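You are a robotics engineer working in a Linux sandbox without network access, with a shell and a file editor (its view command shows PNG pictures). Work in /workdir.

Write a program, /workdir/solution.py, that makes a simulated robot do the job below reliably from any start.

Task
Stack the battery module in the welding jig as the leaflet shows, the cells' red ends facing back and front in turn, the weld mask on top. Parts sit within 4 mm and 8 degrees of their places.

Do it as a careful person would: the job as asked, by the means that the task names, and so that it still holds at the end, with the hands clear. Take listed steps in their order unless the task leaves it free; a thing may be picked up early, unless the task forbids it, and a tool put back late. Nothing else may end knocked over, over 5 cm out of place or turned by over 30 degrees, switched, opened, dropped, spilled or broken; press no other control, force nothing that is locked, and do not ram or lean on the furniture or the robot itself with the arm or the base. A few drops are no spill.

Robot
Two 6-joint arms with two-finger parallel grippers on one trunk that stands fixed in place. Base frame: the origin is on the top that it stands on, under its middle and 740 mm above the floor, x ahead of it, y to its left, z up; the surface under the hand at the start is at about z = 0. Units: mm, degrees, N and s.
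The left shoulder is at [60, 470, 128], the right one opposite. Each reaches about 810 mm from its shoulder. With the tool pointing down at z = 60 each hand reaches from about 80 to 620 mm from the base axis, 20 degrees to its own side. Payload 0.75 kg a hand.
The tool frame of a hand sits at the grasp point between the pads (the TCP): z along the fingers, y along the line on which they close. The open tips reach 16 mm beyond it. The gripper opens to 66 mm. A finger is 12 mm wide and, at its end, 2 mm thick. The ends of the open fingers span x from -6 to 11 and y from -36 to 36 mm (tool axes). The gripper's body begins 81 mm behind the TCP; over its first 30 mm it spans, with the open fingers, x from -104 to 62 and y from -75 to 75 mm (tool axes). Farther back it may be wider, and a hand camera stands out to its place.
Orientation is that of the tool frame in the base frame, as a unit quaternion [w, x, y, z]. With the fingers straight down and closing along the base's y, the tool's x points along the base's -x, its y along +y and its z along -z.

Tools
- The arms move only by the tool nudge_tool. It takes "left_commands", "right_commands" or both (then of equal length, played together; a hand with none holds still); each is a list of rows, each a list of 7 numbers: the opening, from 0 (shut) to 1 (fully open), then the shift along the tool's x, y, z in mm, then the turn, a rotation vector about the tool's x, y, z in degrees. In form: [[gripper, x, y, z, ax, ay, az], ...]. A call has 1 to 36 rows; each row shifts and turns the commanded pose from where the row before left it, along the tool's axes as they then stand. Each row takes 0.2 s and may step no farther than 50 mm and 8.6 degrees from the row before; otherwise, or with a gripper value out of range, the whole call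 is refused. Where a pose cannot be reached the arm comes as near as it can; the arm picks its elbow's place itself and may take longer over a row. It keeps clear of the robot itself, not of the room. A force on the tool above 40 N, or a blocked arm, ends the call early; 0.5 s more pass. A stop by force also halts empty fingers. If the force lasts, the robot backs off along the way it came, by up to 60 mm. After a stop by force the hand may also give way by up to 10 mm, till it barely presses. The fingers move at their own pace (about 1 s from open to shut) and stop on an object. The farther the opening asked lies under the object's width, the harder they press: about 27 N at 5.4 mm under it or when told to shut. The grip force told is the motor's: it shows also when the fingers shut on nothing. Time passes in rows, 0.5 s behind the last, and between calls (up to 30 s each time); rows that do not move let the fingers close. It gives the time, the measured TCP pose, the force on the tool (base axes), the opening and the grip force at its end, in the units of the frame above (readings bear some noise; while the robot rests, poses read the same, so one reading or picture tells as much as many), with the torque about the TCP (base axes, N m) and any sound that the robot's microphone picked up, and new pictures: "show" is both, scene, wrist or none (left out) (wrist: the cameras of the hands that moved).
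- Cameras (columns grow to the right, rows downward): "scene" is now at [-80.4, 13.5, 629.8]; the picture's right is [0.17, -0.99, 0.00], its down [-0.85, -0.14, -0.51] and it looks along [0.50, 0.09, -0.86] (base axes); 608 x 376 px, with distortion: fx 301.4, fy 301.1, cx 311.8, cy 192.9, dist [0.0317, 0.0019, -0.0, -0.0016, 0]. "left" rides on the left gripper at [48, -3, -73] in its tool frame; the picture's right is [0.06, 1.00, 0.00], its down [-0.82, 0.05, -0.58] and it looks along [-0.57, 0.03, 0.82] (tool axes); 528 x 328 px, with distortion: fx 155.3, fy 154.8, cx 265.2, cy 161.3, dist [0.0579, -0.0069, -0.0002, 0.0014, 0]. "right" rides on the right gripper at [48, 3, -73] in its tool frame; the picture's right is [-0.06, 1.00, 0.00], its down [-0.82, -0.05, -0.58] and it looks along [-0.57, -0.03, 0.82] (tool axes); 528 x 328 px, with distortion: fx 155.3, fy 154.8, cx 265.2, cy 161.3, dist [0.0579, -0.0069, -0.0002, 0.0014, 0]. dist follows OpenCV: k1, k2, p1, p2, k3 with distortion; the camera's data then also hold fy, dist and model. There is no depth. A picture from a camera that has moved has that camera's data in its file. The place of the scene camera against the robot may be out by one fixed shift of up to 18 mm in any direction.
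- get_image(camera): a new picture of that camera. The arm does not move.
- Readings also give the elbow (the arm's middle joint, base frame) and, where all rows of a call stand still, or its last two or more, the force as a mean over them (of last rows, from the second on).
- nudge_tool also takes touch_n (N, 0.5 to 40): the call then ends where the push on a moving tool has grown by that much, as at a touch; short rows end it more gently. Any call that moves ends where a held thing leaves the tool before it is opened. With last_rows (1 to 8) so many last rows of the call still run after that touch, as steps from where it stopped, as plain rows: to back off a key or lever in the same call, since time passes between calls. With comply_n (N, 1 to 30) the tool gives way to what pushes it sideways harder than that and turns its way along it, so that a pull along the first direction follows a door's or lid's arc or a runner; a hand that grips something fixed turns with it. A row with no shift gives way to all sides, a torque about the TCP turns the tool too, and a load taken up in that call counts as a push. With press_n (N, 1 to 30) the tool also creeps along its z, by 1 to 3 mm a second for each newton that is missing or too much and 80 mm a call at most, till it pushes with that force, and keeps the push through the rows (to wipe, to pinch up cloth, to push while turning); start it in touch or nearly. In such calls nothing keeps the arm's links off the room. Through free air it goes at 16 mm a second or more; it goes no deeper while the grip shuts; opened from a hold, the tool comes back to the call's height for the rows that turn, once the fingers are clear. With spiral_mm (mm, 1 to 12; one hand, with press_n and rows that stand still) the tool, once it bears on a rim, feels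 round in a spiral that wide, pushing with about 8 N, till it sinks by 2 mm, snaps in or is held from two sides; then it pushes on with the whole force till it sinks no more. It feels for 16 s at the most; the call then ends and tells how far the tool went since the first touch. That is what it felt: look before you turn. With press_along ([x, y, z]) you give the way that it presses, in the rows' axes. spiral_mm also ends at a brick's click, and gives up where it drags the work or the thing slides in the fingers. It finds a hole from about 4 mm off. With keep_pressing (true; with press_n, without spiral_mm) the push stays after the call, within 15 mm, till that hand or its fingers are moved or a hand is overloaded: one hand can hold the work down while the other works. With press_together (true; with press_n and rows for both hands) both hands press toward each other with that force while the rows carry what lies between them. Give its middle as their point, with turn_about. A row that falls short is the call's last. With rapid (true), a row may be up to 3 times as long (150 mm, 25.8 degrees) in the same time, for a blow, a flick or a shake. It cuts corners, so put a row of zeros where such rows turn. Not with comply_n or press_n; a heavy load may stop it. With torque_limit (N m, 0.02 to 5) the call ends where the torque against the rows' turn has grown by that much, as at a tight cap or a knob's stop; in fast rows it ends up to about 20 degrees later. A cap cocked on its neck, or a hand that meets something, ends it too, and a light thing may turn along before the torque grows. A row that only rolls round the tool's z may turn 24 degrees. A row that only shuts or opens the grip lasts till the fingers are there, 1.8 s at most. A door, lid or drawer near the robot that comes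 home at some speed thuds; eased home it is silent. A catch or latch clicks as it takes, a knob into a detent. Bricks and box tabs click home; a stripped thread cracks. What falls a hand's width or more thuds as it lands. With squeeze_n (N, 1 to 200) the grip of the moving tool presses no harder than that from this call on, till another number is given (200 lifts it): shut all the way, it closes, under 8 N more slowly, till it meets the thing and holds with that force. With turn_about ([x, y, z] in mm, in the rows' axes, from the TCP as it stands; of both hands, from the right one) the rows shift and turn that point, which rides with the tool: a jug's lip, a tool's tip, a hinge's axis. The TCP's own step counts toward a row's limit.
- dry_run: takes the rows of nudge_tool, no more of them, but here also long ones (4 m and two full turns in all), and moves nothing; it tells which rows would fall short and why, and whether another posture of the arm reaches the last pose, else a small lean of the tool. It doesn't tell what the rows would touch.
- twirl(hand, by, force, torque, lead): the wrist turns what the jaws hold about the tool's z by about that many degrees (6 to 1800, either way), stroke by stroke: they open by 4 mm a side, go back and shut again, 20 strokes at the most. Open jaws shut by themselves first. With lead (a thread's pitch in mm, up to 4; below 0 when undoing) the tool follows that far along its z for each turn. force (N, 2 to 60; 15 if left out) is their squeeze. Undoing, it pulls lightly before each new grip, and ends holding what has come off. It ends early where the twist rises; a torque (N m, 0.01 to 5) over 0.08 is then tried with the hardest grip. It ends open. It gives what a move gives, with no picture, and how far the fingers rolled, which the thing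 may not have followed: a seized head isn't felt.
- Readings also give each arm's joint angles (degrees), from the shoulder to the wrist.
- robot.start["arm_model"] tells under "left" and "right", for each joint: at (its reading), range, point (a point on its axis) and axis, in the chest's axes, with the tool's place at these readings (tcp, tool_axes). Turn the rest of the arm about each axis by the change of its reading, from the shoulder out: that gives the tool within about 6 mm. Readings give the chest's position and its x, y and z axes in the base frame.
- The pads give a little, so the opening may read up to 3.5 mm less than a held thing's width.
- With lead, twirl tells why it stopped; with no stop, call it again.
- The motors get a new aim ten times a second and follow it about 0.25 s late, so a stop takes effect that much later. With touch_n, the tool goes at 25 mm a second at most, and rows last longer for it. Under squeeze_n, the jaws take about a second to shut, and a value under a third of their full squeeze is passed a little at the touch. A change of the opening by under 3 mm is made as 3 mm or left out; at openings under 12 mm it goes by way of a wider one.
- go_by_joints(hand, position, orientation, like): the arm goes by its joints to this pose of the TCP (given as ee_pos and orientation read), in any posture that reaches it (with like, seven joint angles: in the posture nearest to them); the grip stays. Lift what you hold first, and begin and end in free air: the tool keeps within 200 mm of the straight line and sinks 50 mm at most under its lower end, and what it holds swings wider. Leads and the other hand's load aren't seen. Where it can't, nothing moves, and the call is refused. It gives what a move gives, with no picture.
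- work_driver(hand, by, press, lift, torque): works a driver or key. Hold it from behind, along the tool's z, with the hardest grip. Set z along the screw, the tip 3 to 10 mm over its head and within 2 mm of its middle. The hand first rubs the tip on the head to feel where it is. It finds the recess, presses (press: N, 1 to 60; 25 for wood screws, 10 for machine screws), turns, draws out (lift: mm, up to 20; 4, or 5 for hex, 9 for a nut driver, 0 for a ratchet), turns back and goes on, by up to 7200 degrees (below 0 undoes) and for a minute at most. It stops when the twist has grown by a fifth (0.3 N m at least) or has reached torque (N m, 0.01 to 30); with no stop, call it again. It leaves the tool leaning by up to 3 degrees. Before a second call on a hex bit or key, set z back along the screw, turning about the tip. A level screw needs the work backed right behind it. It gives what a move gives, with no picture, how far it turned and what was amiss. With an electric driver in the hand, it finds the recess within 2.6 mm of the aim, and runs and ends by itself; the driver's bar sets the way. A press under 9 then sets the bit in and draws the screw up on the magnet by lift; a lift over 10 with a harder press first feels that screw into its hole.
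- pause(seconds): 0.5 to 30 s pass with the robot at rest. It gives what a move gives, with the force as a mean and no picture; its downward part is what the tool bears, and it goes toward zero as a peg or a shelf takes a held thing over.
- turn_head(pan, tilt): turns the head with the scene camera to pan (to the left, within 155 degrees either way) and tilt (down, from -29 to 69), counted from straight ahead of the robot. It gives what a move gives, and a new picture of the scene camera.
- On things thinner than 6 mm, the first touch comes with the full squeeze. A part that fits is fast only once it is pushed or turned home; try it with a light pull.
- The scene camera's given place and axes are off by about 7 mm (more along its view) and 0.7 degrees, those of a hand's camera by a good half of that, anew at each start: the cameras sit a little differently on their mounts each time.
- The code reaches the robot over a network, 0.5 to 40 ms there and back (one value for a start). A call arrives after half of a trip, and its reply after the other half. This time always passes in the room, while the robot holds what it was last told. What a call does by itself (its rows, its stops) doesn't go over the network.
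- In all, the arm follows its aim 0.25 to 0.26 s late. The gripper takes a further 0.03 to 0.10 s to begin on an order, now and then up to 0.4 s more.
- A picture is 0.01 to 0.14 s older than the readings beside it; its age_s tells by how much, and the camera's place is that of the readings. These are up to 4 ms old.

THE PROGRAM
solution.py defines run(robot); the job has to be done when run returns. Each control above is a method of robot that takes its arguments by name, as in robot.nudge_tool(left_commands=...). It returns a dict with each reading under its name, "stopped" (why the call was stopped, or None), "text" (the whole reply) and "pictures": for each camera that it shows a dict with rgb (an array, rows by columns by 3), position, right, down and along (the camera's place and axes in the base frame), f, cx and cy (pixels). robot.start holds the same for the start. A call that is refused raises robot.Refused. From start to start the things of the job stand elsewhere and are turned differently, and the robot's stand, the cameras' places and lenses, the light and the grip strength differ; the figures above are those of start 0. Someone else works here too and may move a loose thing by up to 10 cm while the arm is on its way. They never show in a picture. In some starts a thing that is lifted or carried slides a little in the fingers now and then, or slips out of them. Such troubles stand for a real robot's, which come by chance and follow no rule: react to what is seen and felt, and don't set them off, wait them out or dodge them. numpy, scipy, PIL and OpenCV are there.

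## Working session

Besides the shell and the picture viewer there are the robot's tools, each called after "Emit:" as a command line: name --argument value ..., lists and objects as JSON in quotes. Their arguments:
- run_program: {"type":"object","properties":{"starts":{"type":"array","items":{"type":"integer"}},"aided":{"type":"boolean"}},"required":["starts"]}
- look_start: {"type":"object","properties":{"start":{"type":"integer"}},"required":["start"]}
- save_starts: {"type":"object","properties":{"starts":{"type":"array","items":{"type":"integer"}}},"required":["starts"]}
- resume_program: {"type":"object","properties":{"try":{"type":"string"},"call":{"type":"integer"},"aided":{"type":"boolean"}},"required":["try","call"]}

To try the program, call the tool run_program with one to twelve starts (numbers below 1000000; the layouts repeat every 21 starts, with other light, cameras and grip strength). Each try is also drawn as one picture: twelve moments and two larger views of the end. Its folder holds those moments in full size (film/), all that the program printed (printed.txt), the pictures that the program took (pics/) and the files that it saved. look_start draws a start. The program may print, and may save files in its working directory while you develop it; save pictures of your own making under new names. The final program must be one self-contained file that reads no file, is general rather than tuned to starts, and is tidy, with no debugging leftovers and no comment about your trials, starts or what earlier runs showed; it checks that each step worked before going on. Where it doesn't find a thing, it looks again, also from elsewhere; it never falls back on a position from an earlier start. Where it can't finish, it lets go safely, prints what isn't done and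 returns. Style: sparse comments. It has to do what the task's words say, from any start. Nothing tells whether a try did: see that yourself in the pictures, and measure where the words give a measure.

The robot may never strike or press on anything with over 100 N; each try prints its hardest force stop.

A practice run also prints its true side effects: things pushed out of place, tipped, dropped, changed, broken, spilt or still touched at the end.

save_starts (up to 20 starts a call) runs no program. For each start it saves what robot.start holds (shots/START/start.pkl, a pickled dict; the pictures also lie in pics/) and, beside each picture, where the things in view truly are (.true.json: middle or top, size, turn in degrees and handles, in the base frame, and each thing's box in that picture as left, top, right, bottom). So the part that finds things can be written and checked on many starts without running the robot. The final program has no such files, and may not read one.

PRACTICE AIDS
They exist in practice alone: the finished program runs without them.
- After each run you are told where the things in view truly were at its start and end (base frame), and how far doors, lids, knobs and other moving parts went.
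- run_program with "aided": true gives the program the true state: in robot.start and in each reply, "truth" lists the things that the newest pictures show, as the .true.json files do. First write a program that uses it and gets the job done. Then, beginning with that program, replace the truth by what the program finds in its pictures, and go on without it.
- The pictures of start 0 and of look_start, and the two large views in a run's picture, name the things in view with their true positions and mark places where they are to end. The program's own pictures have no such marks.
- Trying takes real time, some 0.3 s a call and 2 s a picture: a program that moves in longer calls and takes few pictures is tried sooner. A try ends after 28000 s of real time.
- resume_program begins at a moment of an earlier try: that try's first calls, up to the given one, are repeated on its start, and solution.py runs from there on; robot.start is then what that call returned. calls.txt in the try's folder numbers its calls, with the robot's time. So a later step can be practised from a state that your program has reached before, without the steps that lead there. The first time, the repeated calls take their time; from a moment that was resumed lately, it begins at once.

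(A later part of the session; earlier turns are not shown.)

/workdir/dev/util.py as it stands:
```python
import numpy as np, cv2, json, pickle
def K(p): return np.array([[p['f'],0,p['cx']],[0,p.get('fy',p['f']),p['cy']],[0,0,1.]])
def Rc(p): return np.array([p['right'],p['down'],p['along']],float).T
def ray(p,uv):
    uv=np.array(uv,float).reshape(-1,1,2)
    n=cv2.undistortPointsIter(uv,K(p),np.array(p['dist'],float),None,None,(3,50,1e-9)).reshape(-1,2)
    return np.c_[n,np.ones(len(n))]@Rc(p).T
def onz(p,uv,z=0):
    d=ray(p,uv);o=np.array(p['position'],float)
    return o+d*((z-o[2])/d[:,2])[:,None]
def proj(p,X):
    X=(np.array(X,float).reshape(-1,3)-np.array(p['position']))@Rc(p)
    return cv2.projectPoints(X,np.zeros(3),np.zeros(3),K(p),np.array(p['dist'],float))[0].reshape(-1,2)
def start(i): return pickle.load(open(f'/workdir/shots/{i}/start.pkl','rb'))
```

Emit:
look_start --start 8

```text
time: 0.0
left_ee_pos: [321.8, 268.0, 282.6]
left_orientation: [-0.008, 0.001, 1.0, 0.006]
left_contact_force: [-0.1, -0.3, 0.1]
left_moment: [-0.05, 0.01, -0.05]
left_gripper_width: 65.9
left_grasp_force: 0.1
left_joint angles: [37.7, -3.9, 0.0, 84.1, 0.0, 101.0, 37.5]
left_elbow: [91.1, 445.8, 431.0]
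right_ee_pos: [300.8, -470.0, 324.4]
right_orientation: [-0.008, -0.003, 1.0, -0.001]
right_contact_force: [0.5, 0.7, 0.4]
right_moment: [0.0, 0.04, 0.02]
right_gripper_width: 65.9
right_grasp_force: 0.1
right_joint angles: [0.1, -19.0, 0.0, 91.0, -0.1, 109.0, -0.3]
right_elbow: [18.1, -470.2, 431.3]
chest position: [0.1, 0.1, 127.9]
chest axes: [[1.0, 0.0, 0.0], [0.0, 1.0, 0.0], [0.0, 0.0, 1.0]]
head pan, tilt: [3.2, 58.6]
pictures: runs/002_start8/pics/000_scene.png, runs/002_start8/pics/000_right.png, runs/002_start8/pics/000_left.png
```

```bash
cd /workdir; python3 -c "
import sys;sys.path.insert(0,'dev')
from util import *
np.set_printoptions(precision=1,suppress=True)
p=start(4)['pictures']['scene']
b=onz(p,np.array([[247,540-376],[371,536-376]]));print(b)
d=ray(p,[[232,438-376],[377,434-376]]);o=p['position']
for h in [250,275,300,325]:
  t=onz(p,[[232,438-376],[377,434-376]],h);print(h,t,np.linalg.norm(t[0]-t[1]),np.linalg.norm(b[0]-b[1]))
"

```

```text
[[ 532.    99.1    0. ]
 [ 472.2 -328.2    0. ]]
250 [[ 720.6   82.9  250. ]
 [ 665.3 -359.4  250. ]] 445.82341146742925 431.54199384533405
275 [[ 669.3   76.5  275. ]
 [ 617.6 -337.2  275. ]] 417.00855808923455 431.54199384533405
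300 [[ 617.9   70.1  300. ]
 [ 569.8 -315.1  300. ]] 388.19370471103974 431.54199384533405
325 [[ 566.6   63.7  325. ]
 [ 522.  -292.9  325. ]] 359.37885133284504 431.54199384533405
```

View /workdir/runs/002_start8/pics/000_scene.png

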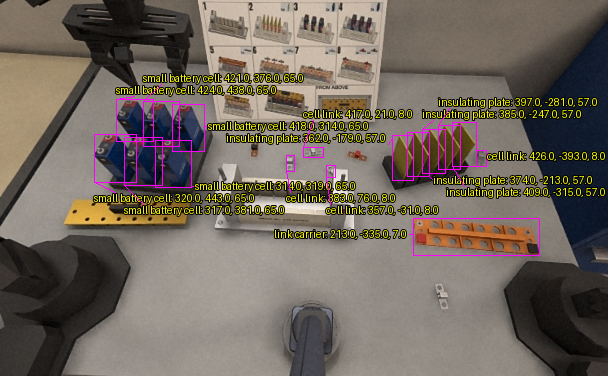

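```bash
cd /workdir; cat > dev/ex_lib.py <<'EOF'
import numpy as np, pickle, cv2
from scipy.spatial.transform import Rotation as Rot
np.set_printoptions(precision=1,suppress=True,linewidth=200)
DOWN=np.diag([-1.,1,-1])
def rz(a): return Rot.from_euler('z',a,degrees=True).as_matrix()
def ry(a): return Rot.from_euler('y',a,degrees=True).as_matrix()
def rx(a): return Rot.from_euler('x',a,degrees=True).as_matrix()
def q2R(q): return Rot.from_quat([q[1],q[2],q[3],q[0]]).as_matrix()
def rv(R): return Rot.from_matrix(R).as_rotvec(degrees=True)
LOG=[]
class Arm:
    def __init__(s,robot,h):
        s.r=robot;s.h=h;s.g=1.0;s.take(robot.start);s.cp=s.p.copy();s.cR=s.R.copy()
    def take(s,d):
        s.d=d;s.p=np.array(d[s.h+'_ee_pos']);s.R=q2R(d[s.h+'_orientation']);s.F=np.array(d[s.h+'_contact_force'])
    def rows(s,p,R,step=30,ang=7,g=None):
        if g is not None: s.g=g
        p=np.array(p,float);w=rv(s.cR.T@R)
        n=int(max(1,np.ceil(np.linalg.norm(p-s.cp)/step),np.ceil(np.linalg.norm(w)/ang)))
        dp=(p-s.cp)/n;out=[];Rk=s.cR
        for k in range(n):
            out.append([s.g,*(Rk.T@dp),*(w/n)]);Rk=Rk@Rot.from_rotvec(w/n,degrees=True).as_matrix()
        s.cp=p;s.cR=R
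        return [[float(v) for v in r] for r in out]
    def send(s,rows,tag='',**k):
        for i in range(0,len(rows),36):
            d=s.r.nudge_tool(**{s.h+'_commands':rows[i:i+36]},**k);s.take(d)
            if d['stopped']: break
        print(tag,s.h,'t',d['time'],'cmd',s.cp,'err',s.p-s.cp,'rot',rv(s.R@s.cR.T),'F',s.F,'w',d[s.h+'_gripper_width'],d[s.h+'_grasp_force'],'stop',d['stopped'])
        LOG.append(dict(tag=tag,h=s.h,cp=s.cp.copy(),cR=s.cR.copy(),d=d))
        return d
    def go(s,p,R=None,step=30,g=None,tag='',hold=0,**k):
        rows=s.rows(p,s.cR if R is None else R,step,g=g)+[[s.g,0,0,0,0,0,0]]*hold
        return s.send(rows,tag,**k)
    def pic(s,tag,cam=None):
        d=s.r.get_image(camera=cam or s.h)
        LOG.append(dict(tag=tag,h=s.h,cp=s.cp.copy(),cR=s.cR.copy(),d=d,rd=s.d))
        return d
def dump(): pickle.dump(LOG,open('log.pkl','wb'))
EOF
cat dev/ex_lib.py > solution.py; cat >> solution.py <<'EOF'
def run(robot):
    import time
    print([m for m in dir(robot) if not m.startswith('_')])
    print([ (t['name'],t['centre']) for t in robot.start.get('truth',[])] if isinstance(robot.start.get('truth'),list) else robot.start.get('truth'))
    L=Arm(robot,'left');R=Arm(robot,'right')
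    for i in range(3): L.go(L.cp,tag='still')
    print(L.d['text'])
    for i in range(3): L.go(L.cp+[0,1,0],tag='1mm')
    for i in range(3): L.go(L.cp+[0,-1,0],tag='-1mm')
    L.go(L.cp+[0,50,0]);L.go(L.cp);L.go(L.cp+[0,-50,0]);L.go(L.cp)
    R.go([300,-330,300],DOWN)
    Rt=ry(-23)@DOWN
    n=np.array([-.85,0,.53])
    def at(y,s,d): return np.array([510+s*.53,y,s*.85])+n*d
    for A,ys in ((L,[236,128,20]),(R,[-90])):
        for j,y in enumerate(ys):
            for s in ([215,125,50] if j%2==0 else [50,125,215]):
                A.go(at(y,s+15,55),Rt,hold=2,tag=f'leaf {y} {s}')
                d=A.pic(f'leaf_{y}_{s}')
        if A is L:
            A.go(A.cp+[-100,0,150]); A.go([300,400,300],DOWN)
            R.go([400,-90,300],Rt)
    print(d['text'], d.keys())
    R.go([300,-330,300],DOWN)
    d=robot.turn_head(pan=8,tilt=45);LOG.append(dict(tag='scene',d=d))
    dump()
EOF
```

```text
(no output)
```

Emit:
run_program --starts '[0]' --aided true

```text
start 0: the program ran to its end; ended at 43 s after 43 calls; force stops 0; side effects: none; picture: runs/003_start0/film.png
truly, at the start (base frame, mm): small battery cell middle [363.0, 453.0, 65.0], turned -88.0 degrees; small battery cell middle [365.0, 391.0, 65.0], turned -88.0 degrees; small battery cell middle [368.0, 329.0, 65.0], turned -88.0 degrees; small battery cell middle [467.0, 457.0, 65.0], turned -88.0 degrees; small battery cell middle [469.0, 395.0, 65.0], turned -88.0 degrees; small battery cell middle [472.0, 333.0, 65.0], turned -88.0 degrees; insulating plate middle [412.0, -143.0, 57.0], turned -92.0 degrees; insulating plate middle [411.0, -179.0, 57.0], turned -92.0 degrees; insulating plate middle [410.0, -215.0, 57.0], turned -92.0 degrees; insulating plate middle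 [408.0, -251.0, 57.0], turned -92.0 degrees; insulating plate middle [407.0, -287.0, 57.0], turned -92.0 degrees; link carrier middle [169.0, -305.0, 7.0], turned -166.0 degrees; cell link middle [319.0, 43.0, 8.0], turned 73.0 degrees; cell link middle [434.0, 15.0, 8.0], turned -130.0 degrees; cell link middle [259.0, -181.0, 8.0], turned 126.0 degrees; cell link middle [417.0, -82.0, 8.0], turned 140.0 degrees
truly, at the end (base frame, mm): small battery cell middle [363.0, 453.0, 65.0], turned -88.0 degrees; small battery cell middle [365.0, 391.0, 65.0], turned -88.0 degrees; small battery cell middle [368.0, 329.0, 65.0], turned -88.0 degrees; small battery cell middle [467.0, 457.0, 65.0], turned -88.0 degrees; small battery cell middle [469.0, 395.0, 65.0], turned -88.0 degrees; small battery cell middle [472.0, 333.0, 65.0], turned -88.0 degrees; insulating plate middle [412.0, -143.0, 57.0], turned -92.0 degrees; insulating plate middle [411.0, -179.0, 57.0], turned -92.0 degrees; insulating plate middle [410.0, -215.0, 57.0], turned -92.0 degrees; insulating plate middle [408.0, -251.0, 57.0], turned -92.0 degrees; insulating plate middle [407.0, -287.0, 57.0], turned -92.0 degrees; link carrier middle [169.0, -305.0, 7.0], turned -166.0 degrees; cell link middle [434.0, 15.0, 8.0], turned -130.0 degrees; cell link middle [259.0, -181.0, 8.0], turned 126.0 degrees; cell link middle [417.0, -82.0, 8.0], turned 140.0 degrees; cell link middle [525.0, -282.0, 8.0], turned 73.0 degrees
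.9] w 66.0 0.1 stop None
 left t 9.0 cmd [327.6 260.3 282.9] err [-0.9  3.7 -1.7] rot [ 0.2  0.2 -0.2] F [-3.   2.8 -3.2] w 66.0 0.1 stop None
 left t 9.7 cmd [327.6 260.3 282.9] err [-0.6  3.5 -1.2] rot [ 0.2  0.2 -0.1] F [-3.4  2.2 -3.3] w 66.0 0.1 stop None
 right t 12.1 cmd [ 300. -330.  300.] err [1.3 1.1 0.4] rot [0.3 0.  0. ] F [3.  2.1 2.7] w 66.0 0.0 stop None
leaf 236 215 left t 14.8 cmd [585.1 236.  224.7] err [-1.4 -0.7 -0.1] rot [ 0.   0.7 -0.2] F [-6.8  3.4 -3.5] w 66.0 0.0 stop None
leaf 236 125 left t 16.5 cmd [537.5 236.  148.2] err [ 2.2  1.5 -7.2] rot [ 0.5  1.2 -0.1] F [ 6.9 -3.4 -0.5] w 66.0 0.2 stop None
leaf 236 50 left t 18.1 cmd [497.7 236.   84.4] err [ 0.5  1.8 -7.2] rot [0.6 1.  0. ] F [ 5.3 -3.1 -0.9] w 66.0 0.1 stop None
leaf 128 50 left t 19.8 cmd [497.7 128.   84.4] err [-0.8  1.1 -1. ] rot [ 0.4  0.5 -0.4] F [-4.8  5.5 -0.7] w 66.0 0.2 stop None
leaf 128 125 left t 21.4 cmd [537.5 128.  148.2] err [-1.2 -1.  -2.8] rot [ 0.4  0.5 -0. ] F [-6.6  5.4 -1.6] w 66.0 0.0 stop None
leaf 128 215 left t 22.6 cmd [585.1 128.  224.7] err [-18.4  -3.3 -31.8] rot [ 0.3  0.4 -0.2] F [-4.1  2.4 -1.1] w 66.0 0.0 stop None
leaf 20 215 left t 23.3 cmd [585.1  20.  224.7] err [-18.2 104.6 -32.1] rot [0.2 0.5 0. ] F [-3.1  2.  -0.4] w 66.0 0.1 stop None
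leaf 20 125 left t 25.1 cmd [537.5  20.  148.2] err [-16.5 108.6 -40.9] rot [ 1.   1.2 -0.2] F [ 8.1 -5.3  0.6] w 66.0 0.1 stop None
leaf 20 50 left t 26.7 cmd [497.7  20.   84.4] err [-15.2 108.8 -38.7] rot [ 0.9  1.  -0. ] F [ 5.4 -4.6 -1.5] w 66.0 0.0 stop None
 left t 28.6 cmd [397.7  20.  234.4] err [-16.1 109.2 -41.5] rot [ 1.6  0.7 -0.3] F [ 1.4 -0.2 -1. ] w 66.0 0.1 stop None
 left t 31.9 cmd [300. 400. 300.] err [-18.7 106.5 -36.4] rot [-0.7  0.2  0.3] F [ 0.4 -0.7 -2.6] w 66.0 0.0 stop None
 right t 34.4 cmd [400. -90. 300.] err [-0.3 -2.1 -0.3] rot [ 0.   0.4 -0.1] F [-4.  -7.4 -4.7] w 66.0 0.1 stop None
leaf -90 215 right t 35.8 cmd [585.1 -90.  224.7] err [-100.1   -0.2   38.3] rot [ 0.1  0.3 -0.1] F [-2.6 -3.  -1.1] w 66.0 0.1 stop None
leaf -90 125 right t 37.6 cmd [537.5 -90.  148.2] err [-96.9  -0.2  30.8] rot [-0.6  0.9 -0.1] F [6.  6.3 2.6] w 66.0 0.1 stop None
leaf -90 50 right t 39.1 cmd [497.7 -90.   84.4] err [-96.3   0.3  30.7] rot [-0.5  0.7 -0.2] F [4.2 6.7 0.4] w 66.0 0.0 stop None
taken dict_keys(['stopped', 'text', 'taken', 'truth', 'pictures'])
 right t 42.2 cmd [ 300. -330.  300.] err [-100.    -2.7   34. ] rot [0.2 0.3 0. ] F [-1.6  0.8 -2.1] w 66.0 0.1 stop None
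```

```bash
cd /workdir; ls runs/003_start0 runs/003_start0/pics; cut -c1-260 runs/003_start0/printed.txt | head -40; cat runs/003_start0/calls.txt | cut -c1-200| head -30; python3 -c "
import pickle
L=pickle.load(open('runs/003_start0/log.pkl','rb'))
for l in L:
    if 'leaf 128 215' in l['tag'] or 'leaf 20 215' in l['tag']: print(l['d']['text']); print(l['d'].keys())
"
```

```text
runs/003_start0:
calls.txt
film
film.png
log.pkl
pics
printed.txt
solution.py

runs/003_start0/pics:
000_left.json
000_left.png
000_right.json
000_right.png
000_scene.json
000_scene.png
018_left.json
018_left.png
020_left.json
020_left.png
023_left.json
023_left.png
025_left.json
025_left.png
027_left.json
027_left.png
029_left.json
029_left.png
032_left.json
032_left.png
034_left.json
034_left.png
036_left.json
036_left.png
043_right.json
043_right.png
045_right.json
045_right.png
047_right.json
047_right.png
050_scene.json
050_scene.png
['Refused', 'start']
[('small battery cell', [363.0, 453.0, 65.0]), ('small battery cell', [365.0, 391.0, 65.0]), ('small battery cell', [368.0, 329.0, 65.0]), ('small battery cell', [467.0, 457.0, 65.0]), ('small battery cell', [469.0, 395.0, 65.0]), ('small battery cell', [472.0
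still left t 0.7 cmd [327.6 260.3 282.9] err [ 0.5 -0.5 -0.1] rot [-0.1 -0.1  0. ] F [ 0.9 -1.3  0.1] w 66.0 0.0 stop None
still left t 1.4 cmd [327.6 260.3 282.9] err [-0.2  0.1  0. ] rot [ 0.1  0.1 -0. ] F [-1.1  1.2 -1. ] w 66.0 0.1 stop None
still left t 2.2 cmd [327.6 260.3 282.9] err [-0.2  0.1  0. ] rot [ 0.1  0.1 -0. ] F [-0.2  0.4 -1.1] w 66.0 0.1 stop None
time: 2.2
left_ee_pos: [327.4, 260.4, 282.9]
left_orientation: [-0.009, 0.001, 1.0, 0.007]
left_contact_force: [-0.2, 0.4, -1.1]
left_mean force: [-0.94, 0.91, -0.75]
left_moment: [-0.06, -0.05, -0.01]
left_gripper_width: 66.0
left_grasp_force: 0.1
left_joint angles: [38.1, -2.1, 0.0, 82.0, 0.0, 101.4, 37.9]
left_elbow: [98.0, 439.9, 429.9]
right_ee_pos: [275.1, -85.1, 280.9]
right_orientation: [-0.005, -0.004, 1.0, -0.01]
right_contact_force: [1.7, 1.5, 1.9]
right_mean force: [1.6, 1.29, 1.22]
right_moment: [0.0, 0.03, 0.04]
right_gripper_width: 66.0
right_grasp_force: 0.1
right_joint angles: [60.8, 20.2, 0.0, 52.0, 0.0, 109.1, 60.3]
right_elbow: [137.8, -331.1, 389.0]
left joints allow a turn about the tool's z of: [210.0, -130.0]
chest position: [-0.0, 0.1, 128.0]
chest axes: [[1.0, 0.0, 0.0], [0.0, 1.0, 0.0], [0.0, 0.0, 1.0]]
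head pan, tilt: [9.6, 59.4]
1mm left t 2.9 cmd [327.6 261.3 282.9] err [-0.2 -0.9  0. ] rot [ 0.1  0.1 -0. ] F [ 0.8 -0.3  0.8] w 66.0 0.0 stop None
1mm left t 3.6 cmd [327.6 262.3 282.9] err [ 0.1 -1.5  0. ] rot [ 0.1  0.1 -0. ] F [ 0.7 -1.2  0.7] w 66.0 0.0 stop None
1mm left t 4.3 cmd [327.6 263.3 282.9] err [ 0.1 -2.1 -0.2] rot [ 0.1  0.1 -0. ] F [ 1.5 -1.5  1.8] w 66.0 0.1 stop None
-1mm left t 5.0 cmd [327.6 262.3 282.9] err [ 0.  -1.1 -0.2] rot [ 0.1  0.1 -0. ] F [ 0.2 -1.8  1.9] w 66.0 0.1 stop None
-1mm left t 5.8 cmd [327.6 261.3 282.9] err [ 0.  -0.1 -0.2] rot [ 0.1  0.1 -0. ] F [-0.2 -0.3 -0.2] w 66.0 0.1 stop None
-1mm left t 6.5 cmd [327.6 260.3 282.9] err [ 0.   0.9 -0.2] rot [ 0.1  0.1 -0. ] F [-0.5  1.7 -1.2] w 66.0 0.0 stop None
 left t 7.4 cmd [327.6 310.3 282.9] err [ 1.2 -2.7 -1.7] rot [0.1 0.3 0.1] F [ 4.  -2.2  2.5] w 66.0 0.2 stop None
 left t 8.1 cmd [327.6 310.3 282.9] err [ 0.9 -2.5 -1.7] rot [0.1 0.3 0. ] F [ 3.5 -3.2  1.9] w 66.0 0.1 stop None
 left t 9.0 cmd [327.6 260.3 282.9] err [-0.9  3.7 -1.7] rot [ 0.2  0.2 -0.2] F [-3.   2.8 -3.2] w 66.0 0.1 stop None
 left t 9.7 cmd [327.6 260.3 282.9] err [-0.6  3.5 -1.2] rot [ 0.2  0.2 -0.1] F [-3.4  2.2 -3.3] w 66.0 0.1 stop None
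 right t 12.1 cmd [ 300. -330.  300.] err [1.3 1.1 0.4] rot [0.3 0.  0. ] F [3.  2.1 2.7] w 66.0 0.0 stop None
leaf 236 215 left t 14.8 cmd [585.1 236.  224.7] err [-1.4 -0.7 -0.1] rot [ 0.   0.7 -0.2] F [-6.8  3.4 -3.5] w 66.0 0.0 stop None
1 0.7 s nudge_tool
2 1.4 s nudge_tool
3 2.2 s nudge_tool
4 2.9 s nudge_tool
5 3.6 s nudge_tool
6 4.3 s nudge_tool
7 5.0 s nudge_tool
8 5.8 s nudge_tool
9 6.5 s nudge_tool
10 7.4 s nudge_tool
11 8.1 s nudge_tool
12 9.0 s nudge_tool
13 9.7 s nudge_tool
14 12.1 s nudge_tool
15 14.8 s nudge_tool
16 14.8 s get_image
17 16.5 s nudge_tool
18 16.5 s get_image
19 18.1 s nudge_tool
20 18.1 s get_image
21 19.8 s nudge_tool
22 19.8 s get_image
23 21.4 s nudge_tool
24 21.4 s get_image
25 22.6 s nudge_tool
26 22.6 s get_image
27 23.3 s nudge_tool
28 23.3 s get_image
29 25.1 s nudge_tool
30 25.1 s get_image
time: 22.6
left_ee_pos: [566.8, 124.7, 192.9]
left_orientation: [0.196, 0.002, 0.981, 0.002]
left_contact_force: [-4.1, 2.4, -1.1]
left_moment: [0.0, -0.04, 0.05]
left_gripper_width: 66.0
left_grasp_force: 0.0
left_joint angles: [38.8, 52.8, 0.0, 14.6, -14.1, 94.7, 35.2]
left_elbow: [273.9, 298.0, 262.2]
left hand out of reach, approached as far as the arm can: row 3 (row 3: the arm is stretched; short by 12.0 mm and 0.0 degrees)
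right_ee_pos: [300.3, -329.5, 299.7]
right_orientation: [-0.002, -0.001, 1.0, 0.003]
right_contact_force: [2.2, 2.4, 0.7]
right_moment: [-0.04, -0.02, -0.04]
right_gripper_width: 66.0
right_grasp_force: 0.0
right_joint angles: [30.0, -13.9, 0.0, 91.2, 0.5, 102.7, 30.0]
right_elbow: [47.8, -477.1, 433.9]
left joints allow a turn about the tool's z of: [210.0, -140.0]
chest position: [-0.0, 0.1, 128.0]
chest axes: [[1.0, 0.0, 0.0], [0.0, 1.0, 0.0], [0.0, 0.0, 1.0]]
head pan, tilt: [9.6, 59.4]
dict_keys(['stopped', 'text', 'time', 'left_ee_pos', 'left_orientation', 'left_contact_force', 'left_moment', 'left_gripper_width', 'left_grasp_force', 'left_joint angles', 'left_elbow', 'left hand out of reach, approached as far as the arm can', 'right_ee_pos', 'right_orientation', 'right_contact_force', 'right_moment', 'right_gripper_width', 'right_grasp_force', 'right_joint angles', 'right_elbow', "left joints allow a turn about the tool's z of", 'chest position', 'chest axes', 'head pan, tilt', 'truth', 'pictures'])
time: 23.3
left_ee_pos: [566.9, 124.6, 192.6]
left_orientation: [0.195, 0.0, 0.981, 0.002]
left_contact_force: [-3.1, 2.0, -0.4]
left_moment: [-0.02, -0.09, 0.01]
left_gripper_width: 66.0
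left_grasp_force: 0.1
left_joint angles: [38.8, 53.3, 0.0, 13.6, -14.1, 95.2, 35.2]
left_elbow: [274.9, 297.1, 259.0]
left hand out of reach, approached as far as the arm can: row 1 (row 1: the arm is stretched; short by 27.0 mm and 0.0 degrees)
right_ee_pos: [300.3, -329.6, 299.7]
right_orientation: [-0.003, -0.001, 1.0, 0.003]
right_contact_force: [2.2, 1.7, 2.0]
right_moment: [-0.03, -0.07, -0.04]
right_gripper_width: 66.0
right_grasp_force: 0.0
right_joint angles: [30.0, -13.9, 0.0, 91.3, 0.5, 102.7, 30.0]
right_elbow: [47.8, -477.1, 433.9]
left joints allow a turn about the tool's z of: [210.0, -140.0]
chest position: [-0.0, 0.1, 128.0]
chest axes: [[1.0, 0.0, 0.0], [0.0, 1.0, 0.0], [0.0, 0.0, 1.0]]
head pan, tilt: [9.6, 59.4]
dict_keys(['stopped', 'text', 'time', 'left_ee_pos', 'left_orientation', 'left_contact_force', 'left_moment', 'left_gripper_width', 'left_grasp_force', 'left_joint angles', 'left_elbow', 'left hand out of reach, approached as far as the arm can', 'right_ee_pos', 'right_orientation', 'right_contact_force', 'right_moment', 'right_gripper_width', 'right_grasp_force', 'right_joint angles', 'right_elbow', "left joints allow a turn about the tool's z of", 'chest position', 'chest axes', 'head pan, tilt', 'truth', 'pictures'])
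```

View /workdir/runs/003_start0/film.png

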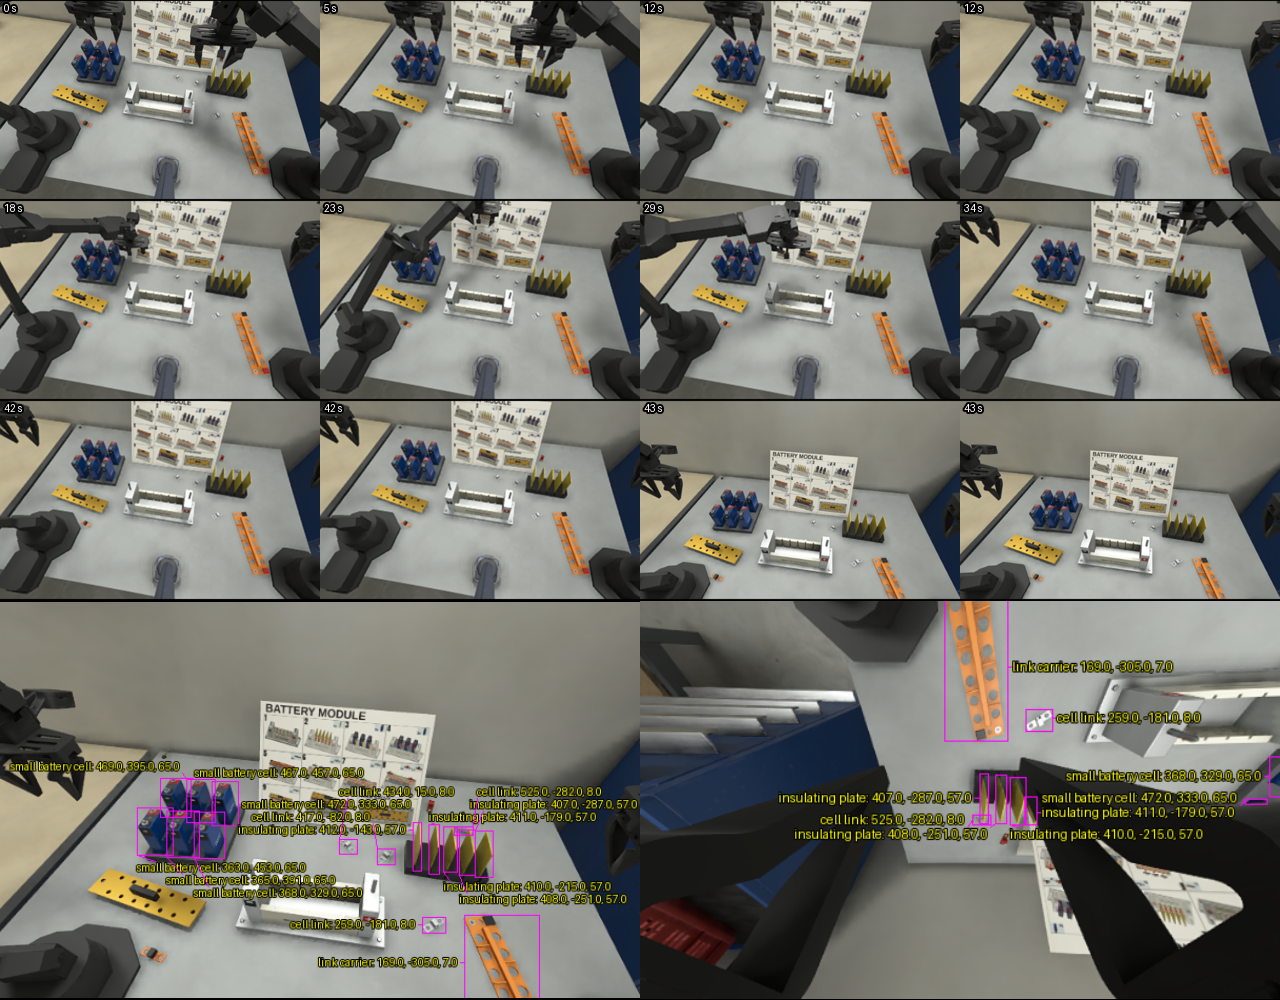

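```bash
cd /workdir; python3 -c "
import cv2,numpy as np
d='runs/003_start0/pics/'
fs=['018_left','020_left','023_left','025_left','027_left','029_left','043_right','045_right','047_right']
ims=[cv2.imread(d+f+'.png')[::-1,::-1] for f in fs]
cv2.imwrite('pics/a.png',np.vstack([np.hstack(ims[j*3:j*3+3]) for j in range(3)]))
"
```

```text
(no output)
```

View /workdir/pics/a.png

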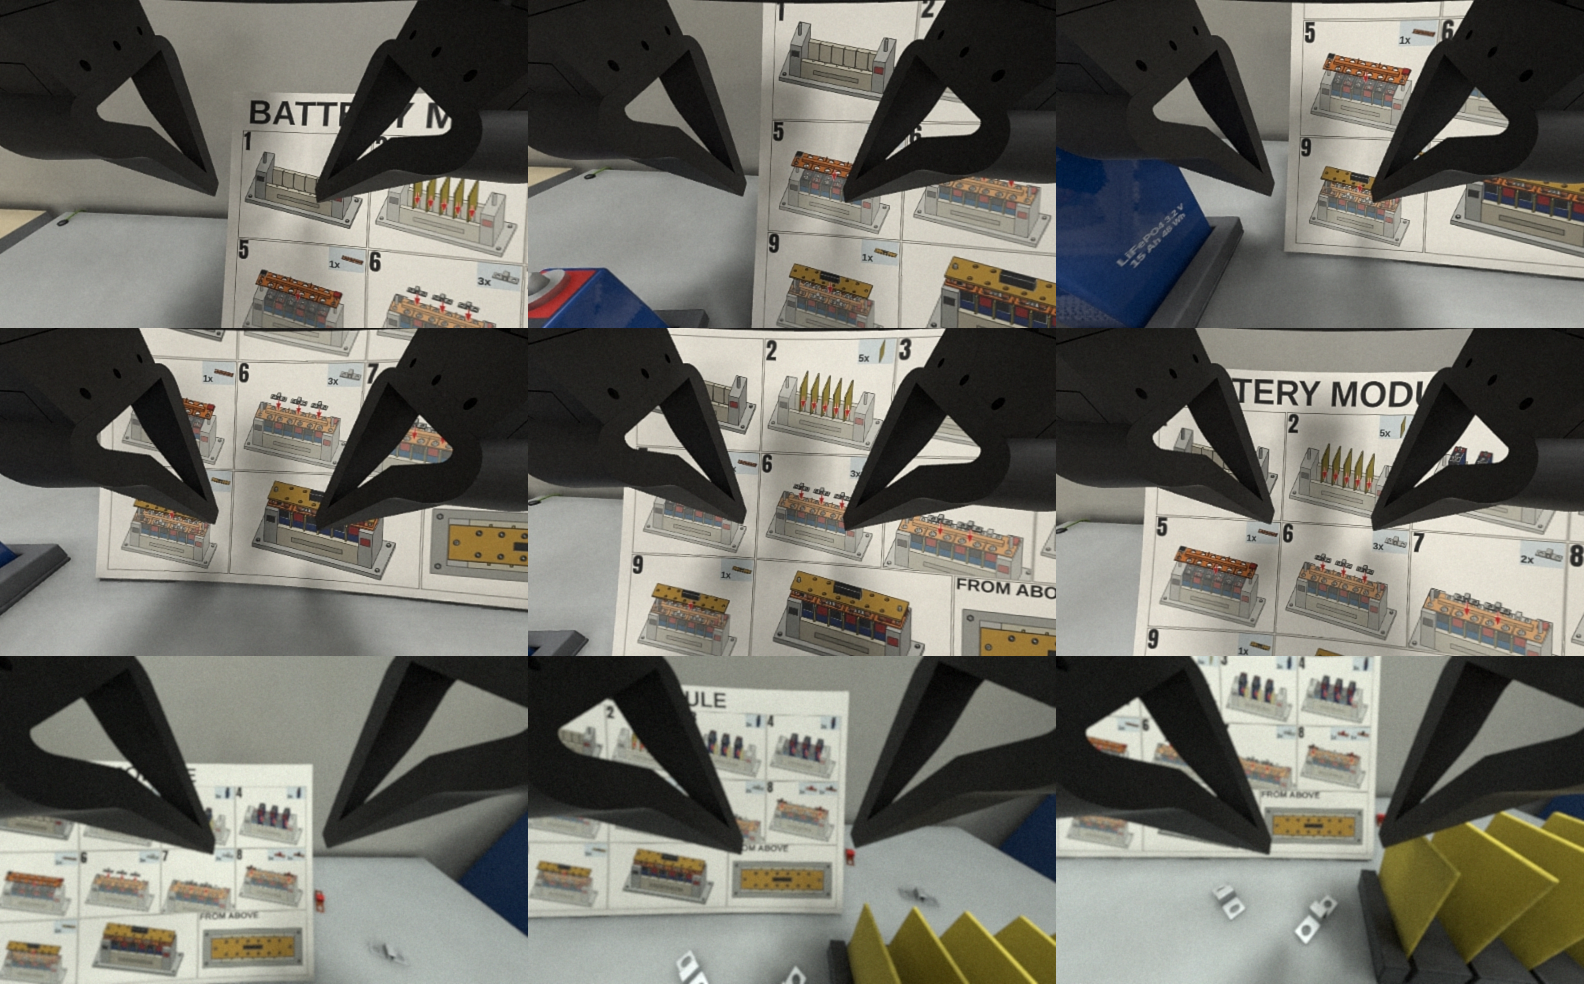

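```bash
cd /workdir; python3 -c "
import cv2,numpy as np
for c in ['left','right']:
    ims=[]
    for i in range(20):
        im=cv2.imread(f'shots/{i}/pics/000_{c}.png')[::-1,::-1].copy()
        im=cv2.resize(im,None,fx=.85,fy=.85,interpolation=cv2.INTER_AREA)
        cv2.putText(im,str(i),(5,25),0,.8,(0,255,255),2);ims.append(im)
    cv2.imwrite(f'pics/{c}.png',np.vstack([np.hstack(ims[j*4:j*4+4]) for j in range(5)]))
"
```

```text
(no output)
```

View /workdir/pics/right.png

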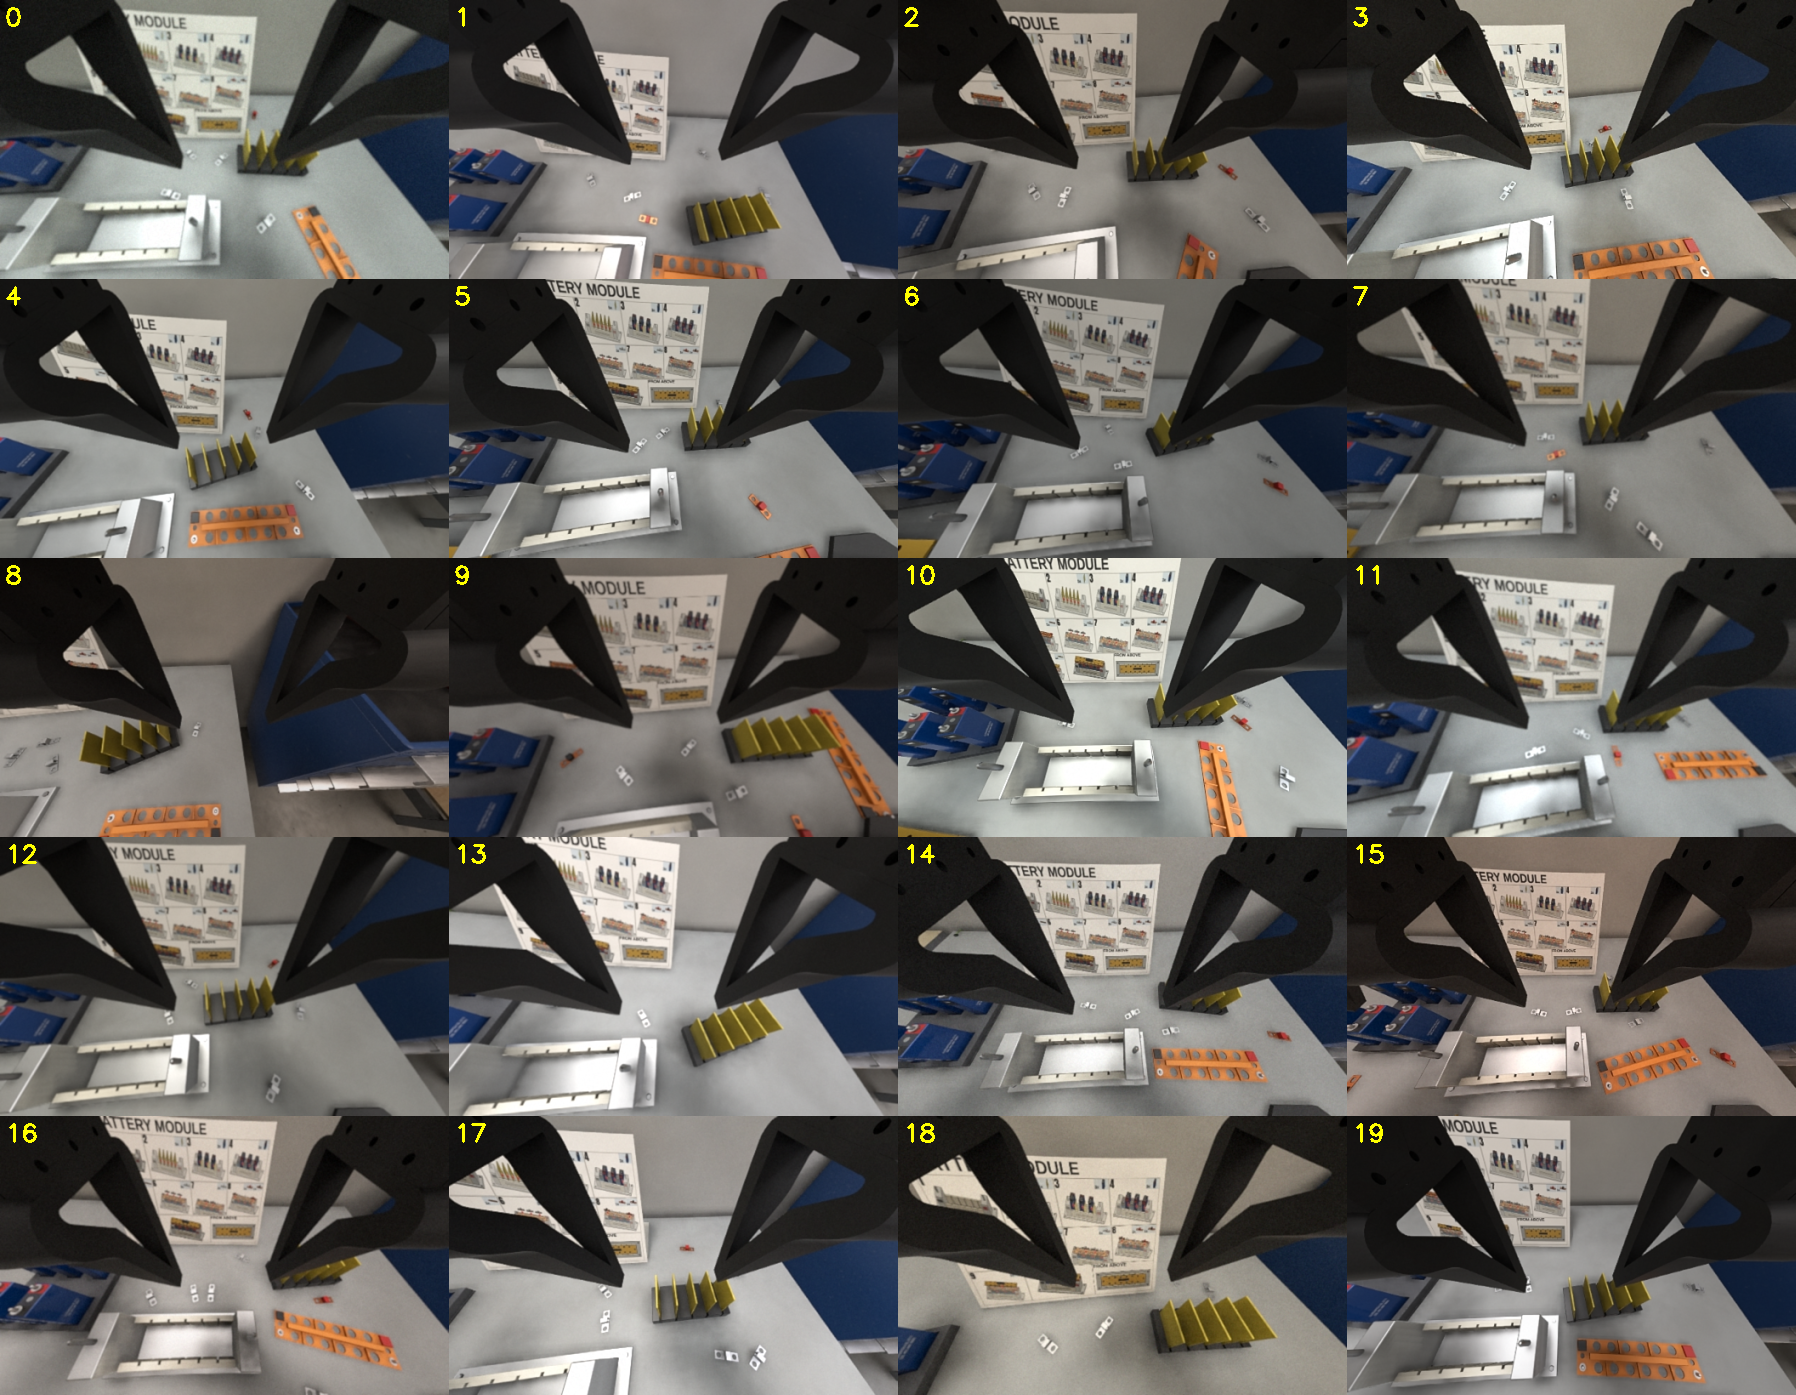

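```bash
cd /workdir; python3 -c "
import sys;sys.path.insert(0,'dev')
from util import *
np.set_printoptions(precision=1,suppress=True)
print(onz(start(10)['pictures']['scene'],[[227,181],[333,168]]))
print(onz(start(17)['pictures']['scene'],[[828-608,906-752],[947-608,895-752]]))
print(onz(start(18)['pictures']['scene'],[[1482-1216,878-752],[1636-1216,881-752]]))
"

```

```text
[[ 520.5  183.6    0. ]
 [ 520.2 -194.     0. ]]
[[ 497.   240.9    0. ]
 [ 496.6 -183.7    0. ]]
[[ 423.2  162.7    0. ]
 [ 418.7 -348.     0. ]]
```

```bash
cd /workdir; cat dev/ex_lib.py > solution.py; cat >> solution.py <<'EOF'
def run(robot):
    L=Arm(robot,'left');R=Arm(robot,'right')
    Rt=ry(-50)@DOWN
    n=np.array([-.85,0,.53])
    def at(y,s,d): return np.array([421+s*.53,y,s*.85])+n*d
    R.go([300,-400,300],DOWN)
    for A,ys in ((L,[(98,275),(98,170),(98,70),(-27,70),(-27,170),(-27,275)]),(R,[(-27,275),(-155,275),(-282,275),(-282,170),(-155,170),(-27,170),(-70,70)])):
        A.go(at(ys[0][0],300,100),Rt)
        for y,s in ys:
            A.go(at(y,s+25,45),Rt,hold=2,tag=f'leaf {y} {s}')
            d=A.pic(f'leaf_{y}_{s}')
        if A is L:
            A.go(A.cp+[-100,0,50]); A.go([300,400,300],DOWN)
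    dump()
EOF
```

```text
(no output)
```

Emit:
run_program --starts '[18]' --aided true

```text
start 18: the program ran to its end; ended at 35 s after 31 calls; force stops 0; side effects: none; picture: runs/004_start18/film.png
truly, at the start (base frame, mm): small battery cell middle [220.0, 327.0, 65.0], turned -83.0 degrees; small battery cell middle [228.0, 265.0, 65.0], turned -83.0 degrees; small battery cell middle [235.0, 204.0, 65.0], turned -83.0 degrees; small battery cell middle [324.0, 339.0, 65.0], turned -83.0 degrees; small battery cell middle [331.0, 278.0, 65.0], turned -83.0 degrees; small battery cell middle [339.0, 216.0, 65.0], turned -83.0 degrees; insulating plate middle [320.0, -244.0, 57.0], turned -92.0 degrees; insulating plate middle [319.0, -280.0, 57.0], turned -92.0 degrees; insulating plate middle [318.0, -316.0, 57.0], turned -92.0 degrees; insulating plate middle [317.0, -352.0, 57.0], turned -92.0 degrees; insulating plate middle [316.0, -388.0, 57.0], turned -92.0 degrees; link carrier middle [10.0, -259.0, 7.0], turned 83.0 degrees; cell link middle [104.0, -285.0, 8.0], turned 119.0 degrees; cell link middle [404.0, -408.0, 8.0], turned 173.0 degrees; cell link middle [341.0, -116.0, 8.0], turned -42.0 degrees; cell link middle [448.0, -327.0, 8.0], turned -1.0 degrees
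truly, at the end (base frame, mm): small battery cell middle [220.0, 327.0, 65.0], turned -83.0 degrees; small battery cell middle [228.0, 265.0, 65.0], turned -83.0 degrees; small battery cell middle [235.0, 204.0, 65.0], turned -83.0 degrees; small battery cell middle [324.0, 339.0, 65.0], turned -83.0 degrees; small battery cell middle [331.0, 278.0, 65.0], turned -83.0 degrees; small battery cell middle [339.0, 216.0, 65.0], turned -83.0 degrees; insulating plate middle [320.0, -244.0, 57.0], turned -92.0 degrees; insulating plate middle [319.0, -280.0, 57.0], turned -92.0 degrees; insulating plate middle [318.0, -316.0, 57.0], turned -92.0 degrees; insulating plate middle [317.0, -352.0, 57.0], turned -92.0 degrees; insulating plate middle [316.0, -388.0, 57.0], turned -92.0 degrees; link carrier middle [10.0, -259.0, 7.0], turned 83.0 degrees; cell link middle [104.0, -285.0, 8.0], turned 119.0 degrees; cell link middle [341.0, -116.0, 8.0], turned -42.0 degrees; cell link middle [448.0, -327.0, 8.0], turned -1.0 degrees; cell link middle [323.0, 3.0, 8.0], turned 52.0 degrees
 right t 2.4 cmd [ 300. -400.  300.] err [0.6 0.  0.6] rot [ 0.8 -0.1 -0.2] F [3.4 1.3 2.3] w 65.9 0.0 stop None
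 left t 4.5 cmd [495.  98. 308.] err [-2.9  1.3  1. ] rot [-0.1  0.8 -0. ] F [-1.5  2.9 -0.8] w 65.9 0.1 stop None
leaf 98 275 left t 5.8 cmd [541.8  98.  278.9] err [-3.5 -0.9 -0.8] rot [-0.1  0.5  0.2] F [-5.1  5.5 -2.6] w 65.9 0.0 stop None
leaf 98 170 left t 7.5 cmd [486.1  98.  189.6] err [ 2.7 -2.  -3.9] rot [0.4 0.3 0. ] F [ 3.7 -5.   2.4] w 65.9 0.1 stop None
leaf 98 70 left t 9.3 cmd [433.1  98.  104.6] err [ 2.3 -0.7  3.4] rot [-0.3 -0.1  0.4] F [ 1.5 -1.1  1.5] w 65.9 0.0 stop None
leaf -27 70 left t 11.2 cmd [433.1 -27.  104.6] err [2.4 3.3 0.2] rot [0.2 0.1 0.5] F [-3.1  7.8 -1.2] w 65.9 0.0 stop None
leaf -27 170 left t 13.0 cmd [486.1 -27.  189.6] err [-2.7 -3.1  0.6] rot [ 0.2  0.2 -0.2] F [-4.9  8.8 -2.2] w 65.9 0.0 stop None
leaf -27 275 left t 13.7 cmd [541.8 -27.  278.9] err [-51.9  -2.3 -83.8] rot [ 1.   0.6 -0.3] F [-2.4  2.6 -0.1] w 65.9 0.1 stop None
 left t 15.1 cmd [441.8 -27.  328.9] err [-48.1  -3.4 -88.4] rot [ 0.9  0.4 -0.3] F [ 3.3 -9.6  1.5] w 65.9 0.1 stop None
 left t 18.8 cmd [300. 400. 300.] err [-47.1   0.2 -79.4] rot [-0.7 -0.7  0.1] F [ 3.8 -2.4  1.9] w 65.9 0.0 stop None
 right t 22.5 cmd [495. -27. 308.] err [-1.5 -6.7 -2.1] rot [-0.1  1.  -0.3] F [-1.8 -3.2 -1.5] w 65.9 0.1 stop None
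leaf -27 275 right t 23.2 cmd [541.8 -27.  278.9] err [-42.8  -3.8  21.2] rot [-0.2  0.6  0.3] F [-1.4 -2.5 -0.1] w 65.9 0.1 stop None
leaf -155 275 right t 25.3 cmd [ 541.8 -155.   278.9] err [-37.4  -3.5  12.5] rot [-0.3  0.9  0. ] F [5.  4.9 1.4] w 65.9 0.0 stop None
leaf -282 275 right t 27.3 cmd [ 541.8 -282.   278.9] err [-39.6  -3.2  16.2] rot [ 0.3  0.9 -0. ] F [4.6 3.5 1.7] w 65.9 0.0 stop None
leaf -282 170 right t 29.0 cmd [ 486.1 -282.   189.6] err [-38.4  -5.7  19.4] rot [ 0.1  0.7 -0.2] F [3.6 2.7 1.7] w 65.9 0.1 stop None
leaf -155 170 right t 31.0 cmd [ 486.1 -155.   189.6] err [-40.9 -10.8  20.5] rot [-0.2  0.6  0.1] F [-1.9 -4.4 -1.1] w 65.9 0.0 stop None
leaf -27 170 right t 32.9 cmd [486.1 -27.  189.6] err [-41.1  -7.8  21.5] rot [-0.2  0.3 -0.2] F [-2.7 -6.8 -1.8] w 65.9 0.0 stop None
leaf -70 70 right t 34.7 cmd [433.1 -70.  104.6] err [-37.9  -6.6  15.8] rot [-0.7  0.6 -0.3] F [ 3.4  5.9 -1.3] w 65.9 0.0 stop None
```

```bash
cd /workdir; python3 -c "
import cv2,numpy as np,pickle
L=pickle.load(open('runs/004_start18/log.pkl','rb'))
ims={l['tag']+l['h']:list(l['d']['pictures'].values())[0]['rgb'][::-1,::-1,::-1] for l in L if l['tag'].startswith('leaf_')}
print(list(ims))
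ks=list(ims)[:5]+list(ims)[6:]
v=[ims[k] for k in ks]
cv2.imwrite('pics/a.png',np.vstack([np.hstack(v[j*3:j*3+3]) for j in range(4)]))
"
```

```text
['leaf_98_275left', 'leaf_98_170left', 'leaf_98_70left', 'leaf_-27_70left', 'leaf_-27_170left', 'leaf_-27_275left', 'leaf_-27_275right', 'leaf_-155_275right', 'leaf_-282_275right', 'leaf_-282_170right', 'leaf_-155_170right', 'leaf_-27_170right', 'leaf_-70_70right']
```

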